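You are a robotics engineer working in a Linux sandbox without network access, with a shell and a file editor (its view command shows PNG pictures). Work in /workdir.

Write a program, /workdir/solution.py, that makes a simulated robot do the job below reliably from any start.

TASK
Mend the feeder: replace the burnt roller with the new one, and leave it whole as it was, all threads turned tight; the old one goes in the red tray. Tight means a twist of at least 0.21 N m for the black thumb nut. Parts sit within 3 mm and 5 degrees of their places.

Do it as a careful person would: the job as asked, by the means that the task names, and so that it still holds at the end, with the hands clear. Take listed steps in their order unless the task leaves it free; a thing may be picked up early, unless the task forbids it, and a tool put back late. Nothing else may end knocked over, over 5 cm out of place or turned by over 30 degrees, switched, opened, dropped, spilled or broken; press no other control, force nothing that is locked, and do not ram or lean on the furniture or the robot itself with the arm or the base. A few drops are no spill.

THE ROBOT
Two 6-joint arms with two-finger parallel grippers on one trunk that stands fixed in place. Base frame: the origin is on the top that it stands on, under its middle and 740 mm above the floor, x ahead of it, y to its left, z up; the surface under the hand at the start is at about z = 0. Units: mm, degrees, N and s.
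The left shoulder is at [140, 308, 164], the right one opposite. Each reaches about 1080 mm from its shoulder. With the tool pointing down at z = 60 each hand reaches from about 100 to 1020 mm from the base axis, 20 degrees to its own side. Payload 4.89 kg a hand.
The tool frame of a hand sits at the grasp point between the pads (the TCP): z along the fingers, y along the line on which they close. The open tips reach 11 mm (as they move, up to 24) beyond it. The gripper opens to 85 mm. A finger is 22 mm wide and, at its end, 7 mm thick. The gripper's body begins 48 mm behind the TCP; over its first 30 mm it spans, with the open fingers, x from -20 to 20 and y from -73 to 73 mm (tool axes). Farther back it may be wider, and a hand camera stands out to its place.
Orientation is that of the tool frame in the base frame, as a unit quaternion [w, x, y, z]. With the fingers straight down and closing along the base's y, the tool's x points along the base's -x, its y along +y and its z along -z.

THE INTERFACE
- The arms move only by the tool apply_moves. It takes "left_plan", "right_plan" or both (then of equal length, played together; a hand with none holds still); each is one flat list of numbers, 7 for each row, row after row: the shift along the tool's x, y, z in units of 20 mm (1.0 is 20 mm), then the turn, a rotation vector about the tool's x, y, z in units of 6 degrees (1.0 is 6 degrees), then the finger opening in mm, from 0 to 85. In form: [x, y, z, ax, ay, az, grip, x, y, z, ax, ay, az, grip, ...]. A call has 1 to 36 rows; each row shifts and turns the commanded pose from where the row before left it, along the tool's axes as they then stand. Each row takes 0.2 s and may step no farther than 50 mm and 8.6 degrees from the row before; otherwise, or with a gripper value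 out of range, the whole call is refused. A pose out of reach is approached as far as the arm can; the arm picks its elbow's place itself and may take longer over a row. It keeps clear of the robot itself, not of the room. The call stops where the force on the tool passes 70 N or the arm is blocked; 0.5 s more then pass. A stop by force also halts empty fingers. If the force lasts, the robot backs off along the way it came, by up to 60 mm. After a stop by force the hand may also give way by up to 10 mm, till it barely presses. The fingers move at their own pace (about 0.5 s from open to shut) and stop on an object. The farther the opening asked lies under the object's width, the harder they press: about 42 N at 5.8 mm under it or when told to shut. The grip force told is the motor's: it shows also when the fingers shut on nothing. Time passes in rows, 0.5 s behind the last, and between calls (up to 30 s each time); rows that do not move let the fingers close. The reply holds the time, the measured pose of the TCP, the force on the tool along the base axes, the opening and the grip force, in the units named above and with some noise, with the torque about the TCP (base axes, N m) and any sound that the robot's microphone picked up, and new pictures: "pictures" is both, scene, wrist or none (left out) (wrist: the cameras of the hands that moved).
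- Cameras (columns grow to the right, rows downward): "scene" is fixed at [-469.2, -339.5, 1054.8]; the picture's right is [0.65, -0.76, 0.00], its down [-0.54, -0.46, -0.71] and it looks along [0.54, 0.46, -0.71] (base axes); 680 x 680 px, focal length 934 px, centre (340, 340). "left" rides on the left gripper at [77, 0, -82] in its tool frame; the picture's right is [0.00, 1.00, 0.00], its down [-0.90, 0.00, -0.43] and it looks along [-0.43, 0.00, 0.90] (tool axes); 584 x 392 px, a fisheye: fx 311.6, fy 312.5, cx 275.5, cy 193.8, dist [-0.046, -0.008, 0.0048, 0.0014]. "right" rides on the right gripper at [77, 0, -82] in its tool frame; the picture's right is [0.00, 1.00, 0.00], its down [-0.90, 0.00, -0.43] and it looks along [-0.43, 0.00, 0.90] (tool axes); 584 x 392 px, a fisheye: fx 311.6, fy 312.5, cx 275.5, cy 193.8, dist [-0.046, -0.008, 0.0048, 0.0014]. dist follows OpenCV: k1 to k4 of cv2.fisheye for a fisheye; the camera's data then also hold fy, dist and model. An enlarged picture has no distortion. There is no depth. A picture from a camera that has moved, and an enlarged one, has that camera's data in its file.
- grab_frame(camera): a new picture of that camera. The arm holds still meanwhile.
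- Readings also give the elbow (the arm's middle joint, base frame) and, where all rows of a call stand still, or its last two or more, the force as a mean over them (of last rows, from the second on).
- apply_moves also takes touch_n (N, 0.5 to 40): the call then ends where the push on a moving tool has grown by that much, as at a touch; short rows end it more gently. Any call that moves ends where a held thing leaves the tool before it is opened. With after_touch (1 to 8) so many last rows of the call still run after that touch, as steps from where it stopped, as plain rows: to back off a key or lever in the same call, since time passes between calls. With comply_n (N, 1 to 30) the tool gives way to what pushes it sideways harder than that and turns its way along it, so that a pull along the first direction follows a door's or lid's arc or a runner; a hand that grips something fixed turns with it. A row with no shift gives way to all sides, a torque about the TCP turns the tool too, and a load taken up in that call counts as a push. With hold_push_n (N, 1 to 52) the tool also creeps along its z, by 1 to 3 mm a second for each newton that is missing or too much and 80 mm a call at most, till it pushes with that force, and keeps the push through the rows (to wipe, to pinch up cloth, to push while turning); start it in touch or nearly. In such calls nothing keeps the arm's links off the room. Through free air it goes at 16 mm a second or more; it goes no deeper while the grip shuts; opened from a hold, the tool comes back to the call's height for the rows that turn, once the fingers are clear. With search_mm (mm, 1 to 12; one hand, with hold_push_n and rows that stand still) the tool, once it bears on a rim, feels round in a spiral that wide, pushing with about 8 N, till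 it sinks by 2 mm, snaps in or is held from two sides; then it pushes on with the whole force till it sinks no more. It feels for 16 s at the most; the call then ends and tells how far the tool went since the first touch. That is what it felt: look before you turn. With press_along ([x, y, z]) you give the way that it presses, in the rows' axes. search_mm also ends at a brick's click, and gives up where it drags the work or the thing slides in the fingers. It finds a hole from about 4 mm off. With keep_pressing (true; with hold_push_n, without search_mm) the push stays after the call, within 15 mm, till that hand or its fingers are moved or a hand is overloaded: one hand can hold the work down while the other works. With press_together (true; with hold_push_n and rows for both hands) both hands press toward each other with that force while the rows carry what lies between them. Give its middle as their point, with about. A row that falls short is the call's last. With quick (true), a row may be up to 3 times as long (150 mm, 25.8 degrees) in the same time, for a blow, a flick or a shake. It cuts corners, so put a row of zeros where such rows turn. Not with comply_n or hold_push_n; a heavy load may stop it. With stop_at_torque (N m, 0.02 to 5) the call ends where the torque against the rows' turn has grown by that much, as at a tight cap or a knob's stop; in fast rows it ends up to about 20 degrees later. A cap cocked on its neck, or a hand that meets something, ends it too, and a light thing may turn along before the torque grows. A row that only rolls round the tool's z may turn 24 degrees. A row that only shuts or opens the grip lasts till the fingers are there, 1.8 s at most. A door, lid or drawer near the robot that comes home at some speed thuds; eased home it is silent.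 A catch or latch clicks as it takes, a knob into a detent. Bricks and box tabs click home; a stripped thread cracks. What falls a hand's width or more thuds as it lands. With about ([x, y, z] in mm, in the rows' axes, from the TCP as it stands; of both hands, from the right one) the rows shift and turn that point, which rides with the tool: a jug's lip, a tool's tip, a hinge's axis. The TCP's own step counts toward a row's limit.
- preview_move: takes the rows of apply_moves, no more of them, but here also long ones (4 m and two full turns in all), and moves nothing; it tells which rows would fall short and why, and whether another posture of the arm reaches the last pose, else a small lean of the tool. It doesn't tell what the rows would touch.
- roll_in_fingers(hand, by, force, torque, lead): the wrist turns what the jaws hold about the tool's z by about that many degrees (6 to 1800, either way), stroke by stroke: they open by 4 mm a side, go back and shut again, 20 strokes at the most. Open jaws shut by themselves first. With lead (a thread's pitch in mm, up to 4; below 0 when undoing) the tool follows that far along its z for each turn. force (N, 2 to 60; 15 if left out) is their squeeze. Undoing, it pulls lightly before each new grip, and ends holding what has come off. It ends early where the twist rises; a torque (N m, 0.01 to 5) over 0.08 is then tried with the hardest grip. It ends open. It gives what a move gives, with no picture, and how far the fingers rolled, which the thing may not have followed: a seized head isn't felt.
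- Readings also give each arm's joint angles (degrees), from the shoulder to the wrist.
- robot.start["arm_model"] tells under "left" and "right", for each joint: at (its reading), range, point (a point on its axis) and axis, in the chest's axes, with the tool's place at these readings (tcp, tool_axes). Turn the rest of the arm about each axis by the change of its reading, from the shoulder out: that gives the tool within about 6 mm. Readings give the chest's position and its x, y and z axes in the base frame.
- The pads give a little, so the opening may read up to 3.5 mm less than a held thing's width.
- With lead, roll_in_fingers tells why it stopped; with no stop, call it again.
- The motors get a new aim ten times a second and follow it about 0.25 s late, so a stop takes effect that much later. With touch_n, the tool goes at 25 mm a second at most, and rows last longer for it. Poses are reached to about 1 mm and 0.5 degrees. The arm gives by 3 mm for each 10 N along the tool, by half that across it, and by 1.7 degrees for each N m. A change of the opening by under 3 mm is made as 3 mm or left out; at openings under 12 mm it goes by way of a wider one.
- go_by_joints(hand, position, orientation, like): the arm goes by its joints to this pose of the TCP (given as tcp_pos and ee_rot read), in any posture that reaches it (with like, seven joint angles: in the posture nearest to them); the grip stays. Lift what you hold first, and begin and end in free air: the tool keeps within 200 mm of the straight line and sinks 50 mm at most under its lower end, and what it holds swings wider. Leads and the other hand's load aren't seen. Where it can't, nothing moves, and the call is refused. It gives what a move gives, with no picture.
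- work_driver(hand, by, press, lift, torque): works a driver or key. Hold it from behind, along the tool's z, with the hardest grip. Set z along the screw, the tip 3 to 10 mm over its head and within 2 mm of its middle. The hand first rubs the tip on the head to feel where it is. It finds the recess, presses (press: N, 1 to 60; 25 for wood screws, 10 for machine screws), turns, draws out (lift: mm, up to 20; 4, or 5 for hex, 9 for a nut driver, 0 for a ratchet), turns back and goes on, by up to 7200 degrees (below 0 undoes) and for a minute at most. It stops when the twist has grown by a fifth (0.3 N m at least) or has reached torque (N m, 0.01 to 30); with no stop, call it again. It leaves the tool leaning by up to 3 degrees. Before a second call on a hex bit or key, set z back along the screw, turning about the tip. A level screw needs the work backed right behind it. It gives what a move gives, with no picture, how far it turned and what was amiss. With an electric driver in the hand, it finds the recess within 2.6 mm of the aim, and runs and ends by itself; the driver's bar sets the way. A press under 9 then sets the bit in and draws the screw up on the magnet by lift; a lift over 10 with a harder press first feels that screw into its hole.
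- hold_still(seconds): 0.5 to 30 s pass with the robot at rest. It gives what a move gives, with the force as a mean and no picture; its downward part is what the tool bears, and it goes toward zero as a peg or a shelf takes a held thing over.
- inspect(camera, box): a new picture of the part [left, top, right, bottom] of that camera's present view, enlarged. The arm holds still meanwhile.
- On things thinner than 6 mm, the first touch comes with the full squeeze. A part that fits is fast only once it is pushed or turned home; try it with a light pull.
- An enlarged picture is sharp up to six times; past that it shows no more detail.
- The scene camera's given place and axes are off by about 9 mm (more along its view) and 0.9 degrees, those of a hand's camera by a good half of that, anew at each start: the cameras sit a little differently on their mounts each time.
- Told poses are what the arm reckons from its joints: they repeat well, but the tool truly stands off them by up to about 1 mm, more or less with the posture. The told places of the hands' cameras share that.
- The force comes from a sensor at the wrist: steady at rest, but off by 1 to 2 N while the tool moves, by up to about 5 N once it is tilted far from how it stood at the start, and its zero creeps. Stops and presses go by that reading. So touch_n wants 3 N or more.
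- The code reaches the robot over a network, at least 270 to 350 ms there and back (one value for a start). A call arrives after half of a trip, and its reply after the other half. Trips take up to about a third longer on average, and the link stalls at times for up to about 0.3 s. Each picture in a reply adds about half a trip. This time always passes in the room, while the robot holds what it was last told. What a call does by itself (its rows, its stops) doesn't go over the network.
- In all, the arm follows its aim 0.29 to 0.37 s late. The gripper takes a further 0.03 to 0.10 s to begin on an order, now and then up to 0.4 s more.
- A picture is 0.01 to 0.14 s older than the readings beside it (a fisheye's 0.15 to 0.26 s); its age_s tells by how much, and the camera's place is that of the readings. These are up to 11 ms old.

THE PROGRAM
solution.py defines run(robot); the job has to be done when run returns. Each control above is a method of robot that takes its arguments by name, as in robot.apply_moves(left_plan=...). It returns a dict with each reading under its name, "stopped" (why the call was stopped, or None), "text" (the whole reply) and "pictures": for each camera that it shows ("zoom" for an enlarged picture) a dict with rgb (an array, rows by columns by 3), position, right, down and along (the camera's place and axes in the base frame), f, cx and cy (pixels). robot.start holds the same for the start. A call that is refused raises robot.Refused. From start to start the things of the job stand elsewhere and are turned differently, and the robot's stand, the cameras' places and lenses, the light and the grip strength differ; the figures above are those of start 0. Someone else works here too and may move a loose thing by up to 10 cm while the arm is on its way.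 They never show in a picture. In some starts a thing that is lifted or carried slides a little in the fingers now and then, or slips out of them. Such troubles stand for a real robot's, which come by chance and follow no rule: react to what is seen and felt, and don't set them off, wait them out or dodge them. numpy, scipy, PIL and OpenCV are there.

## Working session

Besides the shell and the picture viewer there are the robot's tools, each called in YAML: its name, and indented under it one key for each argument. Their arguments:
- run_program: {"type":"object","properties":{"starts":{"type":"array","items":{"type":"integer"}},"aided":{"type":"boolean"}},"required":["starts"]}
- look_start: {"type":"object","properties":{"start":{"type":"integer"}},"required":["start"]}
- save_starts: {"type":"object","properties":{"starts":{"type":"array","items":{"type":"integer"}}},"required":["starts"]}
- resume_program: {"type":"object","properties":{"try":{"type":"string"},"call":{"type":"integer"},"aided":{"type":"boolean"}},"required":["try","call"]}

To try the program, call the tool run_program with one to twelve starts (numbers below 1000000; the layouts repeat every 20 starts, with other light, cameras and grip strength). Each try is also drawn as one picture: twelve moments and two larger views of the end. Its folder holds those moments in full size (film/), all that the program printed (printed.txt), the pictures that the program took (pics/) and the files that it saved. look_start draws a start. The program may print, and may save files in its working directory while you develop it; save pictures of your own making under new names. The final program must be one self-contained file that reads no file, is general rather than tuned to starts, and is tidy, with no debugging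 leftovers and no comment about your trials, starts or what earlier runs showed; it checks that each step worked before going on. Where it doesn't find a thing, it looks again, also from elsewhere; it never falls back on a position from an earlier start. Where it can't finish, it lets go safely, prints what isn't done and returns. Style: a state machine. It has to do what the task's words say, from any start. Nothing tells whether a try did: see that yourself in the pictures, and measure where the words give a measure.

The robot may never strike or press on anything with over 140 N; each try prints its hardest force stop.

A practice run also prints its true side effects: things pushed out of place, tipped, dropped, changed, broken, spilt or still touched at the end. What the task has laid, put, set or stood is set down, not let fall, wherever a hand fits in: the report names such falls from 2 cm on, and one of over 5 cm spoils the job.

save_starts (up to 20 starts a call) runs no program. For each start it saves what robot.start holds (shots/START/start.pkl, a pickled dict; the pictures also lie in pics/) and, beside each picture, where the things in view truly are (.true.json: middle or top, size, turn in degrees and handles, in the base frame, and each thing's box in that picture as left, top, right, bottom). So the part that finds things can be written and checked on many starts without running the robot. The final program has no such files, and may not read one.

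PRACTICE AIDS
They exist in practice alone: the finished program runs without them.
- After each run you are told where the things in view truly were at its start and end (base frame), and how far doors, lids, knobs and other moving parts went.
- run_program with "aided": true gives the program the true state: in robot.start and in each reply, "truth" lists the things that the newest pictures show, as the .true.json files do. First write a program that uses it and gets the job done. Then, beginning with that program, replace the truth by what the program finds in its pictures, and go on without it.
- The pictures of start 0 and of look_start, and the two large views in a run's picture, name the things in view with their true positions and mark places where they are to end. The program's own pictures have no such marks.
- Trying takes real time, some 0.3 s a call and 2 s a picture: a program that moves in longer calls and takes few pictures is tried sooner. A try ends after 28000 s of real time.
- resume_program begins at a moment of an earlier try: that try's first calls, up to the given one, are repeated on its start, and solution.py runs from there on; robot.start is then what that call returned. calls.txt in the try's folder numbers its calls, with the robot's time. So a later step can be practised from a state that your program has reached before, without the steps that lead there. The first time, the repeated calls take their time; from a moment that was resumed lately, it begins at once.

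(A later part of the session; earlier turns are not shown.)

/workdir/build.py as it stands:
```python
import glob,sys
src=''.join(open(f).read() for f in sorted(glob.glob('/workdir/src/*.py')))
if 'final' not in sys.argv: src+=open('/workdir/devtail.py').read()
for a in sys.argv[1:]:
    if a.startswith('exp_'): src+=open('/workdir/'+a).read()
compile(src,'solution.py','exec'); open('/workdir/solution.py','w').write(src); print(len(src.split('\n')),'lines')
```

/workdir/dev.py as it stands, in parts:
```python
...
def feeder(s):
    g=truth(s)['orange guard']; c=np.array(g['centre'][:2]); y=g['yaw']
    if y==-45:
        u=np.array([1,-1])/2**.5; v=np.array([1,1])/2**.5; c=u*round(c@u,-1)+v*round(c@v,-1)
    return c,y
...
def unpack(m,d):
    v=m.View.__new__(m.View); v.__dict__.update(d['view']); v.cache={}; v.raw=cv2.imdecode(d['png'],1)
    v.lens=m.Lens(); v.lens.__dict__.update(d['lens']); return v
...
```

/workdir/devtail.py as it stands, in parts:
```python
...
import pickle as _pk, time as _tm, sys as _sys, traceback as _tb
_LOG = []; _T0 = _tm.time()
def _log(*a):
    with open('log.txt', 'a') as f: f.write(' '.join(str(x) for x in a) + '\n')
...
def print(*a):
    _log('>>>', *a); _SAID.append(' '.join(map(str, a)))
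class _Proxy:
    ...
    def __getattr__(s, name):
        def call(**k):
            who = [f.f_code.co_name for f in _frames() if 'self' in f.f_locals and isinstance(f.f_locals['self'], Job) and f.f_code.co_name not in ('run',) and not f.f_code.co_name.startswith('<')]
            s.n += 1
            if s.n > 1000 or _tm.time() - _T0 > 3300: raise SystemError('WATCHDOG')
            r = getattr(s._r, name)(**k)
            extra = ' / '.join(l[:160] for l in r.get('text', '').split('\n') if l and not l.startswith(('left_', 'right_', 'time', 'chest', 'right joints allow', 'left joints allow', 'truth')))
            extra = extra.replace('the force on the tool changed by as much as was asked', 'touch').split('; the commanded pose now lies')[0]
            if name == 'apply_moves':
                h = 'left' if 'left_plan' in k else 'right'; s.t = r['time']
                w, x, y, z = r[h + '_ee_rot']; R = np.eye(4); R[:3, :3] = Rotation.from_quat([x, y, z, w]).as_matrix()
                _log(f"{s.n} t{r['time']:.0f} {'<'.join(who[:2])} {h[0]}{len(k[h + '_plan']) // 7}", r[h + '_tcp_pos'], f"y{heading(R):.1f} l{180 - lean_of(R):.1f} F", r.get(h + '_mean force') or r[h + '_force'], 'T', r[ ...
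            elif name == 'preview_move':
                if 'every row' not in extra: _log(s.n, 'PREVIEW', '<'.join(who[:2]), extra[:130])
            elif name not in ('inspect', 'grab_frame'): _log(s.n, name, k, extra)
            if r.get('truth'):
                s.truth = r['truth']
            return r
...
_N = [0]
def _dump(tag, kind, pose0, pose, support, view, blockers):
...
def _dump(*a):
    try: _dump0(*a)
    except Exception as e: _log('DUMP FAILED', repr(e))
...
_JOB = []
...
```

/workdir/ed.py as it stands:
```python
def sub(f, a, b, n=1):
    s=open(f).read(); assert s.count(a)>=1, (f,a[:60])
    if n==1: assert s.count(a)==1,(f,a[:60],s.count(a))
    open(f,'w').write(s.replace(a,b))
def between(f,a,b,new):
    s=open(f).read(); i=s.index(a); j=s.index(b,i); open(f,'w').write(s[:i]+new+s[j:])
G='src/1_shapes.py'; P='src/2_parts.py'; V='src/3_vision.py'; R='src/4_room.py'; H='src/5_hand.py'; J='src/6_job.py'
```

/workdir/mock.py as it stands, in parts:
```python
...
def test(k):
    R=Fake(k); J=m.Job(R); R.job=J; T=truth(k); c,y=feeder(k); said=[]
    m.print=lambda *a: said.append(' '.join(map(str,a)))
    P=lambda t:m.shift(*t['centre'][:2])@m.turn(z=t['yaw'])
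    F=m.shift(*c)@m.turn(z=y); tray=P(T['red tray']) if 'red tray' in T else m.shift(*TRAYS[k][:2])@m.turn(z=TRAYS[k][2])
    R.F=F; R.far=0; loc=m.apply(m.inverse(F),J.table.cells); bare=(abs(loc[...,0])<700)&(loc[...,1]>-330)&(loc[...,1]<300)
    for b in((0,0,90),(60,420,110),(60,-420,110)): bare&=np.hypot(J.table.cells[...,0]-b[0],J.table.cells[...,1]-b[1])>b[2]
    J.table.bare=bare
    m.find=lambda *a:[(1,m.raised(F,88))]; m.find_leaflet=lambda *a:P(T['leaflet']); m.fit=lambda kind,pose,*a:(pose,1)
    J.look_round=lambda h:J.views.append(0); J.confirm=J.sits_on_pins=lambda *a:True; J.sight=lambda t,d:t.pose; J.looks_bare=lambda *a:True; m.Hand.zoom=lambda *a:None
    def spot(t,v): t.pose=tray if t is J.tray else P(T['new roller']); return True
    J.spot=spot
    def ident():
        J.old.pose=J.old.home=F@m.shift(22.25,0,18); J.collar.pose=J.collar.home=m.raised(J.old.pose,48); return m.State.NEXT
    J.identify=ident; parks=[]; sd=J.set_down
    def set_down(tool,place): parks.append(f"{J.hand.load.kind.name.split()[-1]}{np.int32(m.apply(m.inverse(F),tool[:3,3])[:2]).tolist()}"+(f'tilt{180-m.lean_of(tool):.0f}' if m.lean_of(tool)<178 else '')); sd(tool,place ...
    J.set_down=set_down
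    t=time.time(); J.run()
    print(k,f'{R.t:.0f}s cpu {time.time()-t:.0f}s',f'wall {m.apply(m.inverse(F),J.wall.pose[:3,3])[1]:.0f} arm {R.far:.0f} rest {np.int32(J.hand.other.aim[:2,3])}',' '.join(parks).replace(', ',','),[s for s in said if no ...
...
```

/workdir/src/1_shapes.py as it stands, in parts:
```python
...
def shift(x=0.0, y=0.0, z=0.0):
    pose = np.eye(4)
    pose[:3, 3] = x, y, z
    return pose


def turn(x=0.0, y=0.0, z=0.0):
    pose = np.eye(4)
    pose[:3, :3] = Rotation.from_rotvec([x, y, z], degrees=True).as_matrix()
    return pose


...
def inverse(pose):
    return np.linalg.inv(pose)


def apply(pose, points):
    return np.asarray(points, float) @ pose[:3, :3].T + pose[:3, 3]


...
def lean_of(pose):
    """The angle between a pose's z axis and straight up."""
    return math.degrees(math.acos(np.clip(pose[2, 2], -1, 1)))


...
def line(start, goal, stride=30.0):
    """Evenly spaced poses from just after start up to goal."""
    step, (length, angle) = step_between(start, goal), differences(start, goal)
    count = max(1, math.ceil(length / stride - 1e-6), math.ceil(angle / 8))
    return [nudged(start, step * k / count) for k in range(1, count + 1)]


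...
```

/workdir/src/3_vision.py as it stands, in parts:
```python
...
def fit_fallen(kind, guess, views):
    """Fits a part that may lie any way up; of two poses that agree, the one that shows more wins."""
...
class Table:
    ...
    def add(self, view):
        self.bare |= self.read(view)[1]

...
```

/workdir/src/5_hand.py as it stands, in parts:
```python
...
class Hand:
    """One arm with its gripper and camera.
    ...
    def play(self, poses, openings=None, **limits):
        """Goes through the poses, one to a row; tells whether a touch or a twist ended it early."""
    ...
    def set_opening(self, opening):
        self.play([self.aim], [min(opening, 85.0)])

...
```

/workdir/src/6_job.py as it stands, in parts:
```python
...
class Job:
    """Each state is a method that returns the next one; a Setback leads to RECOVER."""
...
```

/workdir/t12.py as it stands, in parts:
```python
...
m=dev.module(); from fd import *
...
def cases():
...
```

```bash
cd /workdir && cat t12.py dev.py && ls runs | tail -30
```

```text
import dev,sys,time,numpy as np,cv2,re,glob,collections
m=dev.module(); from fd import *
KINDS={k.name:k for k in m.__dict__.values() if isinstance(k,m.Kind)}
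COLLARS={'201':(324,-121,6),'204':(245,-150,29),'205':(304,-102,6),'207':(362,-195,16),'209':(276,-214,24),'210':(161,-6,6),'213':(195,34,6),'214':(340,-247,38),'216':(237,45,24),'217':(130,-283,6)}
def cases():
    prev=collections.defaultdict(dict)
    for d in dev.drops():
        K=KINDS[d['kind']]; run=d['name'][:3]
        if K is COLLAR: d['truth']=dict(centre=COLLARS[run],tilt=-1,yaw=0); d['close']=[]
        T=[]
        for i,(n,pl,pose,home) in enumerate(d['things']):
            t=m.Thing(KINDS[n],m.Place[pl]); t.pose,t.home=prev[run].get(i,pose),home; T.append(t)
        t=d['truth']; c=np.array(t['centre'],float)
        prev[run][d['index']]=shift(*c)@turn(z=t['yaw'])@shift(z=-K.height/2)
        T[d['index']].place=Place.LOST; T[d['index']].pose=d['fell']
        if c[2]>-10 and d['name']!='216-5': yield d,K,c,T
def likely_places(kind, views, fell, feeder, obstacles):
    radius, height = kind.width / 2, (kind.width + kind.height) / 4
    grid = block(*[np.arange(-320, 321, 4)] * 2, (0,)) + (*fell[:2, 3], 0)
    local = np.abs(apply(inverse(feeder), grid))
    points = np.vstack([grid + (0, 0, height), *(grid[(local[:, 0] < u) & (local[:, 1] < v)] + (0, 0, z + kind.height / 2)
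                                               for u, v, z in ((125, 55, 18), (108, 24, 90), (46, 24, 112)))])
    points = points[distances(np.pad(points, ((0, 0), (0, 1))), obstacles) > 0.35 * min(kind.width, kind.height)]
    ring = drum(radius, (0,), sides=16)[:, :2]
    scores = []
    for view in views:
        pixels = view.pixels(points)
        spokes = (view.focal[0] / np.linalg.norm(points - view.pose[:3, 3], axis=1))[:, None, None] * ring
        inner, outer = pixels[:, None] + A * spokes, pixels[:, None] + B * spokes
        member, green = view.colour(kind.colour), view.colour('green')
        log = np.log(view.rgb() + 10)
        inside = view.sample(np.float32(np.maximum(member, E * kind.drab * (1 - green)) * view.clear()), inner)
        contrast = ramp(np.linalg.norm(view.sample(log, inner) - view.sample(log, outer), axis=2), 0.04, C)
        sides = inside * contrast * (1 - F * view.sample(member, outer))
        scores.append(np.minimum(sides[:, :8], sides[:, 8:]).mean(1) * view.within(pixels))
    score = np.sort(scores, axis=0)[-2:].mean(0) / (1 + np.hypot(*(points[:, :2] - fell[:2, 3]).T) / np.where(points[:,2]>height, G, Hh))
    while score.max() > 0.02:
        best = points[score.argmax()]
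        yield best, score.max()
        score[np.linalg.norm(points - best, axis=1) < 2 * radius] = 0
A,B,C,E,F,G,Hh=0.7,1.35,0.25,1.3,0.4,80,500
def obstacles(T):
    f=T[0].pose
    o=[crate(f,(-125,125),(-55,55),(0,18)),rod(*apply(f,[(-SHAFT,0,18),(-SHAFT,0,78)]),21.5)]+list(TRUNK)+[rod((60,s*420,0),(60,s*420,110),76) for s in (-1,1)]
    for t in T[1:]:
        if t.pose is not None and t.place is not Place.LOST:
            o+=[crate(t.pose,*zip(s.min(0),s.max(0)),is_round=t.kind.period<180) for s in (t.kind.solids if t.kind is GUARD else [np.vstack(t.kind.solids)])] if t.kind not in (LEAFLET,) else [crate(t.pose@shift(y=-70)@turn(x=-27),(-210,210),(0,200),(-10,310))]
    return o
def evaluate(data,show=False):
    R=[]
    for d,K,c,T,views in data:
        L=list(itertools.islice(likely_places(K,views,d['fell'],T[0].pose,obstacles(T)),12))
        e=[np.linalg.norm(p-c) for p,s in L]; k=[i for i,x in enumerate(e) if x<K.width*0.55]; R.append(k[0] if k else 99)
        if show and R[-1]>0: print(d['name'],K.name[:6],f"z{c[2]:.0f} t{d['truth']['tilt']}",'rank',R[-1], f'e{e[k[0]]:.0f} s{L[k[0]][1]:.2f}' if k else '', 'top',[round(float(s),2) for p,s in L[:3]], np.round(apply(inverse(T[0].pose),c)), np.round(apply(inverse(T[0].pose),L[0][0])))
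    R=np.array(R); return len(R),[(R<=k).sum() for k in (0,1,2,4,7)]
if __name__=='__main__':
    data=[(d,K,c,T,[dev.unpack(m,w) for w in d['wide']]) for d,K,c,T in cases() if not K.long]
    print(evaluate(data,True))
import pickle,json,numpy as np,cv2,glob,re
from t_top import proj
def truth(s):
    T={}
    for c in ['scene','left','right']:
        for t in json.load(open(f'/workdir/shots/{s%20}/pics/000_{c}.true.json'))['things']: T[t['name']]=t
    return T
def load(run,name): return pickle.load(open(f'/workdir/runs/{run}/{name}.pkl','rb'))
def feeder(s):
    g=truth(s)['orange guard']; c=np.array(g['centre'][:2]); y=g['yaw']
    if y==-45:
        u=np.array([1,-1])/2**.5; v=np.array([1,1])/2**.5; c=u*round(c@u,-1)+v*round(c@v,-1)
    return c,y
def Rz(a):
    a=np.radians(a); return np.array([[np.cos(a),-np.sin(a),0],[np.sin(a),np.cos(a),0],[0,0,1]])
STARTS=[0,1,2,4,5,7,9,11,14,16,17,18]
def grid(tiles,cols,out='/workdir/v/a.png'):
    h=max(t.shape[0] for t in tiles); w=max(t.shape[1] for t in tiles)
    im=np.zeros((h*((len(tiles)+cols-1)//cols),w*cols,3),np.uint8)
    for i,t in enumerate(tiles):
        if t.ndim==2: t=np.repeat(t[...,None],3,2)
        im[i//cols*h:i//cols*h+t.shape[0],i%cols*w:i%cols*w+t.shape[1]]=t
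    cv2.imwrite(out,im[...,::-1])
import types
def module(files=None):
    src=''.join(open(f).read() for f in (files or sorted(glob.glob('/workdir/src/*.py'))))
    m=types.ModuleType('fd'); import sys; sys.modules['fd']=m; exec(compile(src,'fd','exec'),m.__dict__); return m
def mkview(m,d,lens,h):
    st=d['state']; q=st[h+'_ee_rot']; T=m.shift(*st[h+'_tcp_pos']); T[:3,:3]=m.Rotation.from_quat([*q[1:],q[0]]).as_matrix()
    return m.View(d['pic'],lens,T,st[h+'_finger_gap'])
def draw(m,v,solids,blockers=(),size=None,fingers=True):
    im=v.raw.copy()
    P,N=m.outline(v,solids,v.fingers()+list(blockers))
    for p in v.pixels(P): cv2.circle(im,(int(p[0]*8),int(p[1]*8)),4,(0,255,255),-1,cv2.LINE_AA,3)
    if fingers and v.tool is not None:
        c,_=cv2.findContours(np.uint8(v.cover(v.fingers())),cv2.RETR_LIST,cv2.CHAIN_APPROX_NONE); cv2.drawContours(im,c,-1,(255,0,255),1)
    if size: im=cv2.resize(im,None,fx=size/im.shape[1],fy=size/im.shape[1],interpolation=cv2.INTER_AREA)
    return im
def draw(m,v,kind,pose,blockers=(),size=None,fingers=True,im=None):
    im=v.raw.copy() if im is None else im
    P,N,H=m.outline(v,kind,pose,v.fingers()+list(blockers))
    for p in (v.pixels(P) if len(P) else []): cv2.circle(im,(int(p[0]*8),int(p[1]*8)),4,(0,255,255),-1,cv2.LINE_AA,3)
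    if fingers and v.tool is not None:
        c,_=cv2.findContours(np.uint8(v.cover(v.fingers())),cv2.RETR_LIST,cv2.CHAIN_APPROX_NONE); cv2.drawContours(im,c,-1,(255,0,255),1)
    if size: im=cv2.resize(im,None,fx=size/im.shape[1],fy=size/im.shape[1],interpolation=cv2.INTER_AREA)
    return im
def dump(m,f,most=None):
    d=pickle.load(open(f,'rb')); v=m.View.__new__(m.View); v.__dict__.update(d['view']); v.cache={}; v.raw=cv2.imdecode(d['png'],1)
    v.lens=m.Lens(); v.lens.__dict__.update(d['lens'])
    if most:
        k=most/v.scale(d['pose'][:3,3])
        if k<1:
            n=int(v.width*k); k=n/v.width; v.raw=cv2.resize(v.raw,(n,n),interpolation=cv2.INTER_AREA); v.width=v.height=n; v.focal=v.focal*k; v.centre=(v.centre+.5)*k-.5
    K=[k for k in m.__dict__.values() if isinstance(k,m.Kind) and k.name==d['kind']][0]
    return v,K,d['pose0'],d['pose'],d['blockers']
def unpack(m,d):
    v=m.View.__new__(m.View); v.__dict__.update(d['view']); v.cache={}; v.raw=cv2.imdecode(d['png'],1)
    v.lens=m.Lens(); v.lens.__dict__.update(d['lens']); return v
def drops(pat='016_*'):
    for f in sorted(glob.glob(f'/workdir/runs/{pat}/drop*.pkl')):
        d=pickle.load(open(f,'rb')); d['name']=f.split('start')[1].replace('/drop','-').replace('.pkl',''); yield d
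def label(im,t,size=None):
    im=cv2.resize(im,(size,int(size*im.shape[0]/im.shape[1])),interpolation=cv2.INTER_AREA) if size else im.copy()
    cv2.putText(im,t,(2,12),cv2.FONT_HERSHEY_SIMPLEX,0.42,(255,255,0),1,cv2.LINE_AA); return im
016_start213
016_start214
016_start216
016_start217
017_start300
017_start302
017_start304
017_start305
017_start306
017_start308
017_start310
017_start312
017_start313
017_start315
017_start317
017_start319
018_start320
018_start322
018_start324
018_start325
018_start326
018_start328
018_start330
018_start332
018_start333
018_start335
018_start337
018_start339
019_start337
020_start337
```

```bash
cd /workdir && cat > t18.py <<'E'
from t12 import *
import pickle
rng=np.random.default_rng(0); half=int(sys.argv[1]); n=0;b=0
for i,(d,K,c,T) in enumerate(cases()):
    if len(d['close'])<2 or i%2!=half: continue
    views=[dev.unpack(m,w) for w in d['close']]; t0=time.time()
    g=shift(*(c+rng.normal(0,2.5,3)))@turn(z=d['truth']['yaw']+rng.normal(0,3) if K.long else 0)@inverse(K.middle)
    p,s=m.fit_fallen(K,g,views)
    e=apply(p,(0,0,K.height/2))-c; t=d['truth']['tilt']; l=lean_of(p)
    if K.either_way_up: t=min(t,180-t)
    bad=np.linalg.norm(e)>3 or abs(l-t)>12; n+=1; b+=bad
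    if bad or s<0.5: print(d['name'],K.name[-6:],f"z{c[2]:.0f} t{t} -> t{l:.0f} e{np.linalg.norm(e):.1f} s{s:.2f} {time.time()-t0:.0f}s",'BAD' if bad else '')
print(n,b,time.time()-t0)
E
(python3 t18.py 0 > /tmp/a0 2>&1 &  python3 t18.py 1 > /tmp/a1 2>&1; wait); cat /tmp/a0 /tmp/a1
```

```text
204-3 guard z12 t180 -> t1 e21.5 s0.59 1s BAD
209-6 ge bar z20 t172 -> t8 e2.0 s0.65 1s BAD
210-6 ge bar z5 t180 -> t1 e1.6 s0.53 1s BAD
213-4 cap z7 t0 -> t15 e3.2 s0.83 3s BAD
216-4 cap z7 t0 -> t17 e2.0 s0.81 4s BAD
216-8 roller z42 t0 -> t84 e6.2 s0.27 5s BAD
217-6 ge bar z18 t173 -> t8 e1.6 s0.82 1s BAD
30 7 4.459188938140869
202-1 mb nut z15 t90 -> t126 e5.8 s0.59 9s BAD
204-6 ge bar z5 t180 -> t0 e0.2 s0.53 1s BAD
205-1 mb nut z27 t180 -> t80 e8.4 s0.49 10s BAD
205-6 ge bar z5 t180 -> t0 e1.1 s0.53 1s BAD
207-6 ge bar z5 t180 -> t0 e1.0 s0.53 1s BAD
213-5 cap z25 t0 -> t39 e2.1 s0.77 3s BAD
216-3 guard z12 t180 -> t0 e21.6 s0.59 1s BAD
32 7 4.908468723297119
```

```bash
cd /workdir && sed -i 's/J.sight=lambda t,d:t.pose;/J.is_still_there=lambda *a:True; J.has_slid=lambda *a:False;/' mock.py && timeout 500 python3 mock.py 0 13 2>&1 | tail -20
```

```text
0 625s cpu 12s wall 285 arm 265 rest [ 388 -331] nut[-50,110] nut[150,129] guard[249,109] cap[-110,129] cap[-209,130] bar[-290,70] collar[89,-109] roller[226,-112] roller[194,207]tilt20 []
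13 577s cpu 10s wall 322 arm 317 rest [ 446 -523] nut[-9,150] nut[90,130] guard[-190,129] cap[69,-109] cap[-70,109] bar[190,-190] collar[149,110] roller[264,26] []
```

```bash
cd /workdir && python3 build.py
```

```text
1832 lines
```

run_program:
  starts: [324,335,337]

```text
start 324: the program ran to its end; ended at 973 s after 392 calls; force stops 0; side effects: none; picture: runs/021_start324/film.png
truly, at the start (base frame, mm): metal drive roller middle [270.0, -127.0, 42.0], turned -90.0 degrees; new roller middle [392.0, -204.0, 24.0], turned -19.0 degrees; bridge bar middle [270.0, -150.0, 83.0], turned -90.0 degrees; orange guard middle [270.0, -150.0, 100.0], turned -90.0 degrees; black thumb nut middle [270.0, -58.0, 100.0], turned -90.0 degrees; black thumb nut middle [270.0, -242.0, 100.0], turned -90.0 degrees; burnt roller middle [270.0, -172.0, 42.0], turned -90.0 degrees; scrap top [241.0, -371.0, 4.0], turned -72.0 degrees; leaflet middle [577.0, -274.0, 133.0], turned -81.0 degrees; red tray middle [241.0, -371.0, 18.0], turned -72.0 degrees
truly, at the end (base frame, mm): metal drive roller middle [270.0, -127.0, 42.0], turned -90.0 degrees; new roller middle [270.0, -173.0, 42.0], turned 24.0 degrees; bridge bar middle [270.0, -150.0, 83.0], turned -90.0 degrees; orange guard middle [270.0, -149.0, 100.0], turned -90.0 degrees; black thumb nut middle [270.0, -58.0, 100.0], turned 65.0 degrees; black thumb nut middle [270.0, -242.0, 100.0], turned -107.0 degrees; burnt roller middle [243.0, -369.0, 28.0], turned -147.0 degrees; scrap top [241.0, -371.0, 4.0], turned -72.0 degrees; red tray middle [241.0, -371.0, 18.0], turned -72.0 degrees; leaflet middle [577.0, -274.0, 133.0], turned -81.0 degrees
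1496s real, cpu 38; The burnt roller needs another grip to go into the tray. | The feeder is mended.

start 335: the program ran to its end; ended at 1092 s after 481 calls; force stops 0; side effects: none; picture: runs/021_start335/film.png
truly, at the start (base frame, mm): metal drive roller middle [270.0, 72.0, 42.0], turned -90.0 degrees; new roller middle [255.0, 275.0, 24.0], turned -41.0 degrees; bridge bar middle [270.0, 50.0, 83.0], turned -90.0 degrees; orange guard middle [270.0, 50.0, 100.0], turned -90.0 degrees; black thumb nut middle [270.0, 142.0, 100.0], turned -90.0 degrees; black thumb nut middle [270.0, -42.0, 100.0], turned -90.0 degrees; burnt roller middle [270.0, 28.0, 42.0], turned -90.0 degrees; scrap top [136.0, -91.0, 4.0], turned -58.0 degrees; leaflet middle [666.0, 161.0, 133.0], turned -91.0 degrees
truly, at the end (base frame, mm): metal drive roller middle [270.0, 72.0, 42.0], turned -90.0 degrees; new roller middle [270.0, 27.0, 42.0], turned -72.0 degrees; brass collar middle [270.0, 72.0, 72.0], turned -90.0 degrees; brass collar middle [270.0, 28.0, 72.0], turned -111.0 degrees; bridge bar middle [270.0, 50.0, 83.0], turned -90.0 degrees; orange guard middle [271.0, 50.0, 100.0], turned -90.0 degrees; blue shaft cap middle [270.0, 72.0, 95.0], turned -149.0 degrees; blue shaft cap middle [270.0, 27.0, 95.0], turned -89.0 degrees; black thumb nut middle [270.0, 142.0, 100.0], turned 171.0 degrees; black thumb nut middle [270.0, -42.0, 100.0], turned -77.0 degrees; burnt roller middle [137.0, -92.0, 28.0], turned -120.0 degrees; scrap top [136.0, -91.0, 4.0], turned -58.0 degrees; red tray middle [136.0, -91.0, 18.0], turned -58.0 degrees
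1631s real, cpu 43; The cap has slid in the fingers; taking it anew. | Setback in PICK: the cap is no longer between the fingers. | Setback in PICK: the cap is not where it was seen. | Found the cap on the table. | The feeder is mended.

start 337: the program ran to its end; ended at 1007 s after 415 calls; force stops 0; side effects: none; picture: runs/021_start337/film.png
truly, at the start (base frame, mm): metal drive roller middle [270.0, -227.0, 42.0], turned -90.0 degrees; new roller middle [246.0, 92.0, 24.0], turned -91.0 degrees; bridge bar middle [270.0, -250.0, 83.0], turned -90.0 degrees; orange guard middle [270.0, -250.0, 100.0], turned -90.0 degrees; black thumb nut middle [270.0, -158.0, 100.0], turned -90.0 degrees; black thumb nut middle [270.0, -342.0, 100.0], turned -90.0 degrees; burnt roller middle [270.0, -272.0, 42.0], turned -90.0 degrees; scrap top [270.0, -502.0, 4.0], turned -118.0 degrees; red tray middle [270.0, -502.0, 18.0], turned -118.0 degrees; leaflet middle [536.0, -260.0, 133.0], turned -103.0 degrees
truly, at the end (base frame, mm): metal drive roller middle [270.0, -227.0, 42.0], turned -90.0 degrees; new roller middle [270.0, -272.0, 42.0], turned -157.0 degrees; bridge bar middle [270.0, -249.0, 83.0], turned -90.0 degrees; orange guard middle [271.0, -250.0, 100.0], turned -90.0 degrees; black thumb nut middle [270.0, -158.0, 100.0], turned 87.0 degrees; black thumb nut middle [270.0, -342.0, 100.0], turned -172.0 degrees; burnt roller middle [272.0, -504.0, 28.0], turned -146.0 degrees; scrap top [270.0, -502.0, 4.0], turned -118.0 degrees; red tray middle [270.0, -502.0, 18.0], turned -118.0 degrees; leaflet middle [536.0, -260.0, 133.0], turned -103.0 degrees
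1591s real, cpu 39; Setback in MOUNT: the collar slipped out of the fingers. | Found the collar on the table. | The feeder is mended.
```

```bash
cd /workdir && for f in $(grep -l "slipped out" runs/*/log.txt); do echo "== $f"; grep -B3 -A0 "slipped out" $f | grep -v FIT | cut -c1-200; done | cut -c1-230 | tail -70
```

```text
== runs/011_start0/log.txt
193 t449 close_on<pick l1 [269.6, 227.6, 92.3] y90.2 l0.4 F [0.94, 0.76, 0.6] T [-0.09, 0.07, 0.01] g 24.0 41.0  
194 t452 take_up<pick l17 [269.2, 227.6, 129.3] y90.2 l0.4 F [-0.1, 0.1, 1.5] T [0.0, -0.04, 0.0] g 15.9 0.0 {'touch_n': 40} stopped in row 11 (left hand): the held thing left the tool; the commanded 
>>> Setback in PICK: the collar slipped out of the fingers.
== runs/012_start0/log.txt
75 t233 take_up<unscrew l8 [269.9, 157.9, 159.2] y-50.3 l0.1 F [0.1, 0.4, 0.2] T [-0.04, 0.0, -0.01] g 29.2 41.4 {'touch_n': 40} 
77 t238 park l14 [160.3, 159.7, 119.4] y-134.4 l0.2 F [1.1, -0.4, 0.3] T [0.07, 0.15, 0.02] g 29.2 41.7  
79 t243 set_down<park l20 [160.5, 159.7, 42.8] y-134.4 l0.2 F [0.4, 0.3, 1.3] T [-0.04, 0.03, 0.02] g 0.0 33.6 {'touch_n': 6} stopped in row 18 (left hand): the held thing left the tool; the commanded
>>> Setback in PARK: the thumb nut slipped out of the fingers.
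== runs/015_start102/log.txt
45 t125 unscrew r18 [231.9, -204.1, 127.7] y0.2 l0.3 F [0.25, -0.01, -0.14] T [-0.02, 0.05, 0.0] g 29.3 44.2  
46 t128 take_up<unscrew r8 [231.6, -204.1, 156.6] y0.2 l0.3 F [0.1, -0.2, 0.3] T [0.01, 0.0, 0.01] g 29.3 44.8 {'touch_n': 40} 
48 t131 park r10 [399.9, -200.4, 117.9] y-15.6 l0.2 F [0.2, 0.1, 0.6] T [-0.03, 0.04, 0.0] g 0.0 36.4  heard: thud / stopped in row 10 (right hand): the held thing left the tool; the commanded pose is
>>> Setback in PARK: the thumb nut slipped out of the fingers.
--
229 t559 close_on<pick r1 [460.4, -520.2, 26.3] y14.3 l0.1 F [0.47, 0.15, 1.3] T [0.02, 0.35, -0.02] g 34.0 44.8  
230 t561 take_up<pick r6 [459.9, -519.9, 86.0] y14.3 l0.1 F [0.8, 0.2, -1.6] T [-0.02, 0.09, 0.01] g 34.0 44.9  
232 t564 mount r20 [444.5, -451.2, 151.4] y38.5 l0.3 F [0.7, 0.1, 0.3] T [-0.02, 0.05, 0.0] g 0.0 31.8  heard: thud / stopped in row 7 (right hand): the held thing left the tool; the commanded pose is
>>> Setback in MOUNT: the bridge bar slipped out of the fingers.
== runs/015_start106/log.txt
66 t172 grip_anew<unscrew r19 [291.6, -262.6, 119.6] y50.9 l0.4 F [1.02, -0.89, 0.35] T [-0.05, -0.05, -0.03] g 29.2 32.6  
67 t176 unscrew r16 [291.6, -263.1, 120.7] y-39.0 l0.2 F [2.85, -3.64, -3.01] T [0.03, -0.01, -0.02] g 29.2 33.2  
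68 t179 take_up<unscrew r9 [291.4, -262.7, 152.3] y-39.2 l0.2 F [0.1, 0.4, 0.0] T [-0.08, 0.01, -0.02] g 0.0 26.9 {'touch_n': 40} stopped in row 8 (right hand): the held thing left the tool; the comma
>>> Setback in UNSCREW: the thumb nut slipped out of the fingers.
--
90 t262 take_up<unscrew r7 [291.5, -262.1, 157.5] y-16.8 l0.3 F [0.5, 0.0, 0.4] T [0.0, 0.07, -0.03] g 29.2 32.9 {'touch_n': 40} 
92 t265 park r11 [260.2, -60.3, 117.2] y14.9 l0.1 F [0.8, -0.1, 1.0] T [0.01, 0.11, 0.02] g 28.9 32.6  
94 t268 set_down<park r20 [260.2, -60.2, 77.7] y14.9 l0.2 F [0.6, -0.2, 0.6] T [0.03, 0.08, 0.01] g 0.0 27.0 {'touch_n': 6} stopped in row 9 (right hand): the held thing left the tool; the commanded p
>>> Setback in PARK: the thumb nut slipped out of the fingers.
== runs/015_start109/log.txt
179 t432 go_down_on<pick r15 [241.8, -214.9, 65.9] y-44.0 l0.2 F [0.4, 0.6, 0.1] T [-0.06, 0.06, 0.02] g 58.9 0.1 {'touch_n': 8} 
180 t434 close_on<pick r1 [242.0, -214.6, 66.4] y-44.0 l0.3 F [2.56, 1.19, 0.86] T [-0.05, -0.03, 0.03] g 42.9 34.6  
181 t438 take_up<pick r29 [241.3, -214.5, 133.5] y-44.0 l0.2 F [-0.5, 0.5, 0.0] T [-0.06, -0.07, 0.0] g 0.0 28.2 {'touch_n': 40} stopped in row 18 (right hand): the held thing left the tool; the comma
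>>> Setback in PICK: the burnt roller slipped out of the fingers.
== runs/015_start118/log.txt
196 t494 close_on<pick r1 [477.7, -365.0, 47.2] y-120.5 l15.1 F [-0.2, 0.05, -0.26] T [0.04, -0.03, 0.01] g 41.5 39.6  
197 t496 take_up<pick r6 [472.1, -373.2, 105.8] y-120.5 l15.2 F [0.1, 0.5, -0.9] T [-0.07, 0.0, -0.04] g 7.2 4.3  stopped in row 6 (right hand): the held thing left the tool; the commanded pose is now
>>> Setback in PICK: the burnt roller slipped out of the fingers.
== runs/018_start324/log.txt
277 t635 close_on<pick r1 [399.8, -379.6, 26.3] y-90.0 l0.2 F [0.05, -0.32, 1.0] T [0.21, 0.05, 0.02] g 34.0 38.0  
279 t638 take_up<pick r6 [399.3, -379.7, 81.6] y-90.0 l0.2 F [0.3, -0.5, 0.1] T [0.07, 0.02, -0.04] g 0.0 27.8  stopped in row 6 (right hand): the held thing left the tool; the commanded pose is now t
>>> Setback in PICK: the bridge bar slipped out of the fingers.
--
294 t666 take_up<pick r6 [397.5, -379.6, 85.7] y-90.1 l0.2 F [0.5, -0.5, -2.0] T [0.07, 0.03, -0.03] g 34.0 38.3  
296 t668 mount r14 [397.6, -379.6, 143.3] y-90.1 l0.2 F [0.6, -0.4, -0.1] T [0.07, 0.09, -0.03] g 0.0 21.2  stopped in row 3 (right hand): the held thing left the tool; the commanded pose is now the m
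>>> Setback in MOUNT: the bridge bar slipped out of the fingers.
--
>>> The bridge bar has slid in the fingers; taking it anew.
316 t703 park r13 [370.7, -275.8, 152.6] y-89.9 l0.4 F [0.7, -0.7, 0.1] T [0.1, 0.09, 0.01] g 0.0 28.7  heard: thud / stopped in row 8 (right hand): the held thing left the tool; the commanded pose is
>>> Setback in PARK: the bridge bar slipped out of the fingers.
== runs/021_start337/log.txt
218 t536 close_on<pick r1 [420.4, -560.4, 25.3] y-150.2 l0.2 F [0.28, 0.06, 0.24] T [-0.02, 0.04, 0.02] g 24.0 45.6  
219 t538 take_up<pick r6 [420.6, -560.7, 85.3] y-150.2 l0.2 F [0.4, 0.3, -0.2] T [-0.04, 0.05, -0.01] g 20.0 2.7  
221 t539 mount r22 [420.5, -560.7, 89.8] y-150.2 l0.3 F [0.1, 0.0, -0.4] T [0.0, 0.03, 0.0] g 0.0 37.1  stopped in row 1 (right hand): the held thing left the tool; the commanded pose is now the measu
>>> Setback in MOUNT: the collar slipped out of the fingers.
```

View /workdir/runs/021_start337/film.png

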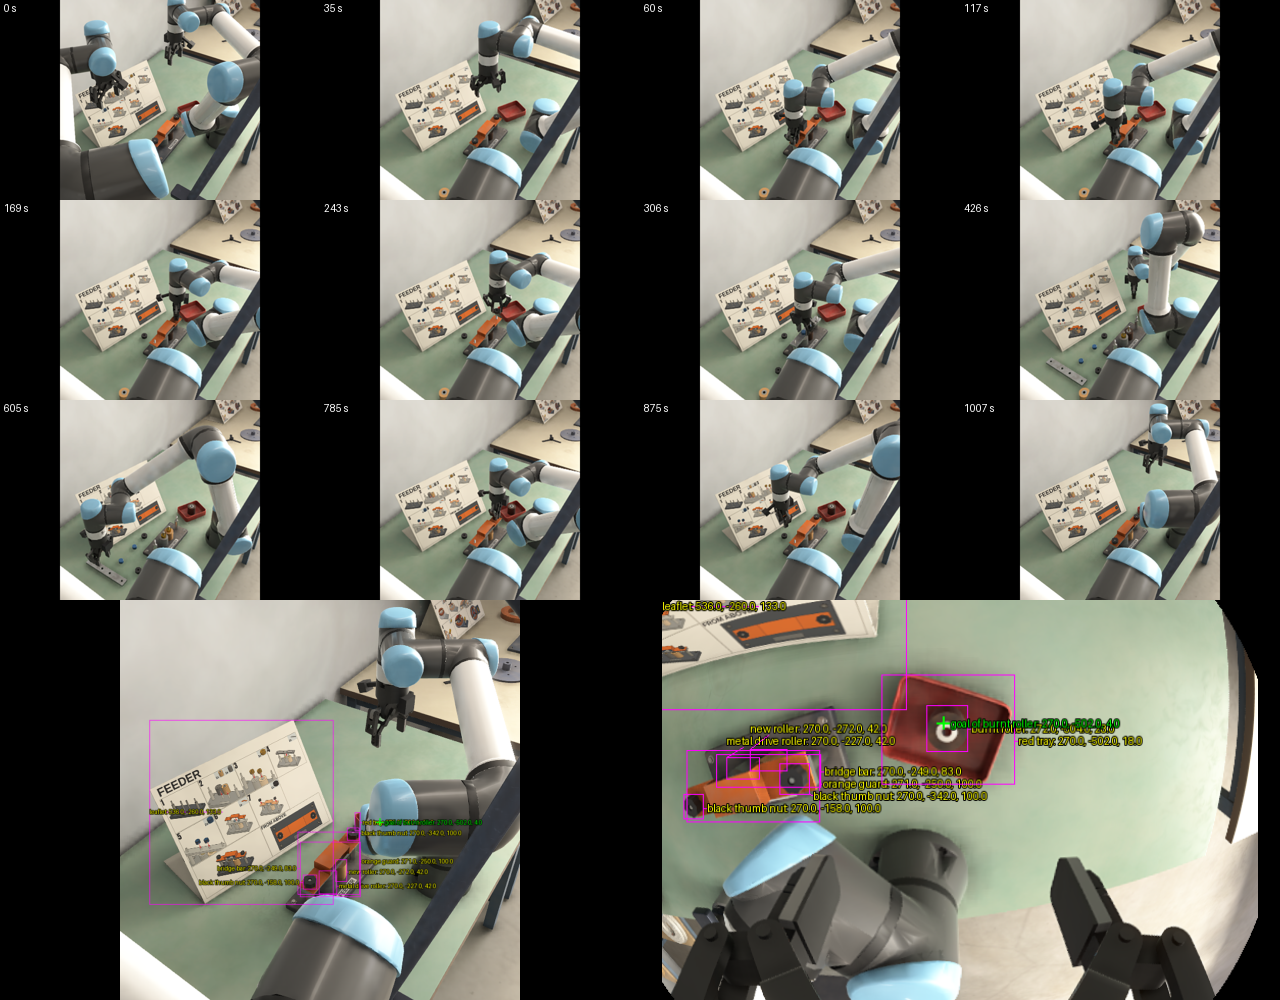

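```bash
cd /workdir && cat > exp_drop2.py <<'E'


# ---- experiment: let go of a few parts beside the feeder and let the program recover
_DONE = set(); _PLAN = []
def _truth_of(part, near):
    tr = getattr(_JOB[0].hand.robot, 'truth', None) or []
    tr = tr['things'] if isinstance(tr, dict) else tr
    key = part.kind.name.split()[-1] if 'roller' not in part.kind.name else part.kind.name
    back = inverse(_JOB[0].feeder.pose)
    return [(np.round(apply(back, t['centre'])).astype(int).tolist(), t.get('tilt')) for t in tr if key in t['name'] and 'centre' in t]
_travel = Hand.travel
def _drop_travel(self, goal, beyond=()):
    job, part = _JOB[0], self.load
    if not _PLAN:
        rng = np.random.default_rng(int(abs(self.robot.start['pictures']['scene']['position'][0]) * 10) + SEED)
        _PLAN.extend([rng, set(rng.choice(np.arange(1, 17), COUNT, replace=False))])
    rng, n = _PLAN[0], len(job.steps)
    if not part or n in _DONE or n not in _PLAN[1]: return _travel(self, goal, beyond)
    _DONE.add(n)
    if n <= 8:
        away = self.aim; _travel(self, goal, beyond); goal = away
    d = rng.uniform(4, 75); way = (goal - self.aim)[:2, 3]; way = way / np.linalg.norm(way)
    poses = line(self.aim, shift(*way * d) @ self.aim @ turn(z=rng.uniform(-0.25, 0.25) * d), 20)
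    self.load = None
    self.play(poses + poses[-1:] * 2, [0] * len(poses) + [part.kind.width + 6] * 2)
    self.load = part
    print('DROP', n, part.kind.name, np.round(apply(inverse(job.feeder.pose), (self.pose @ self.grip)[:3, 3])).astype(int).tolist())
    self.set_opening(0)
Hand.travel = _drop_travel
_examine = Job.examine
def _log_examine(self, part, guess):
    r = _examine(self, part, guess); back = inverse(self.feeder.pose)
    _log('   EXAMINE', part.kind.name, np.round(apply(back, (guess @ part.kind.middle)[:3, 3])).astype(int).tolist(), r, part.place.name,
         np.round(apply(back, (part.pose @ part.kind.middle)[:3, 3])).astype(int).tolist(), round(lean_of(part.pose)), 'truth', _truth_of(part, guess))
    return r
Job.examine = _log_examine
_fit_fallen = fit_fallen
def fit_fallen(kind, guess, views):
    r = _fit_fallen(kind, guess, views)
    for v in views: _dump('fallen', kind, guess, *r, v, [])
    return r
_wide = Job.wide_views
def _log_wide(self, near):
    for v in _wide(self, near):
        _N[0] += 1; cv2.imwrite(f'f{_N[0]:03d}_wide.jpg', v.raw[..., ::-1])
        if self.steps: _log('   WIDE', _N[0], _truth_of(self.part, near))
        yield v
Job.wide_views = _log_wide
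SEED, COUNT = 0, 3
_LIMITS[:] = 1400, 4200
E
python3 - <<'E'
from ed import *
sub('devtail.py',"if s.n > 1000 or _tm.time() - _T0 > 3300:","if s.n > _LIMITS[0] or _tm.time() - _T0 > _LIMITS[1]:")
sub('devtail.py',"_LOG = []; ","_LIMITS = [1000, 3300]; ")
sub('devtail.py',"[:600])","[:450])")
E
python3 build.py exp_drop2.py
```

```text
1882 lines
```

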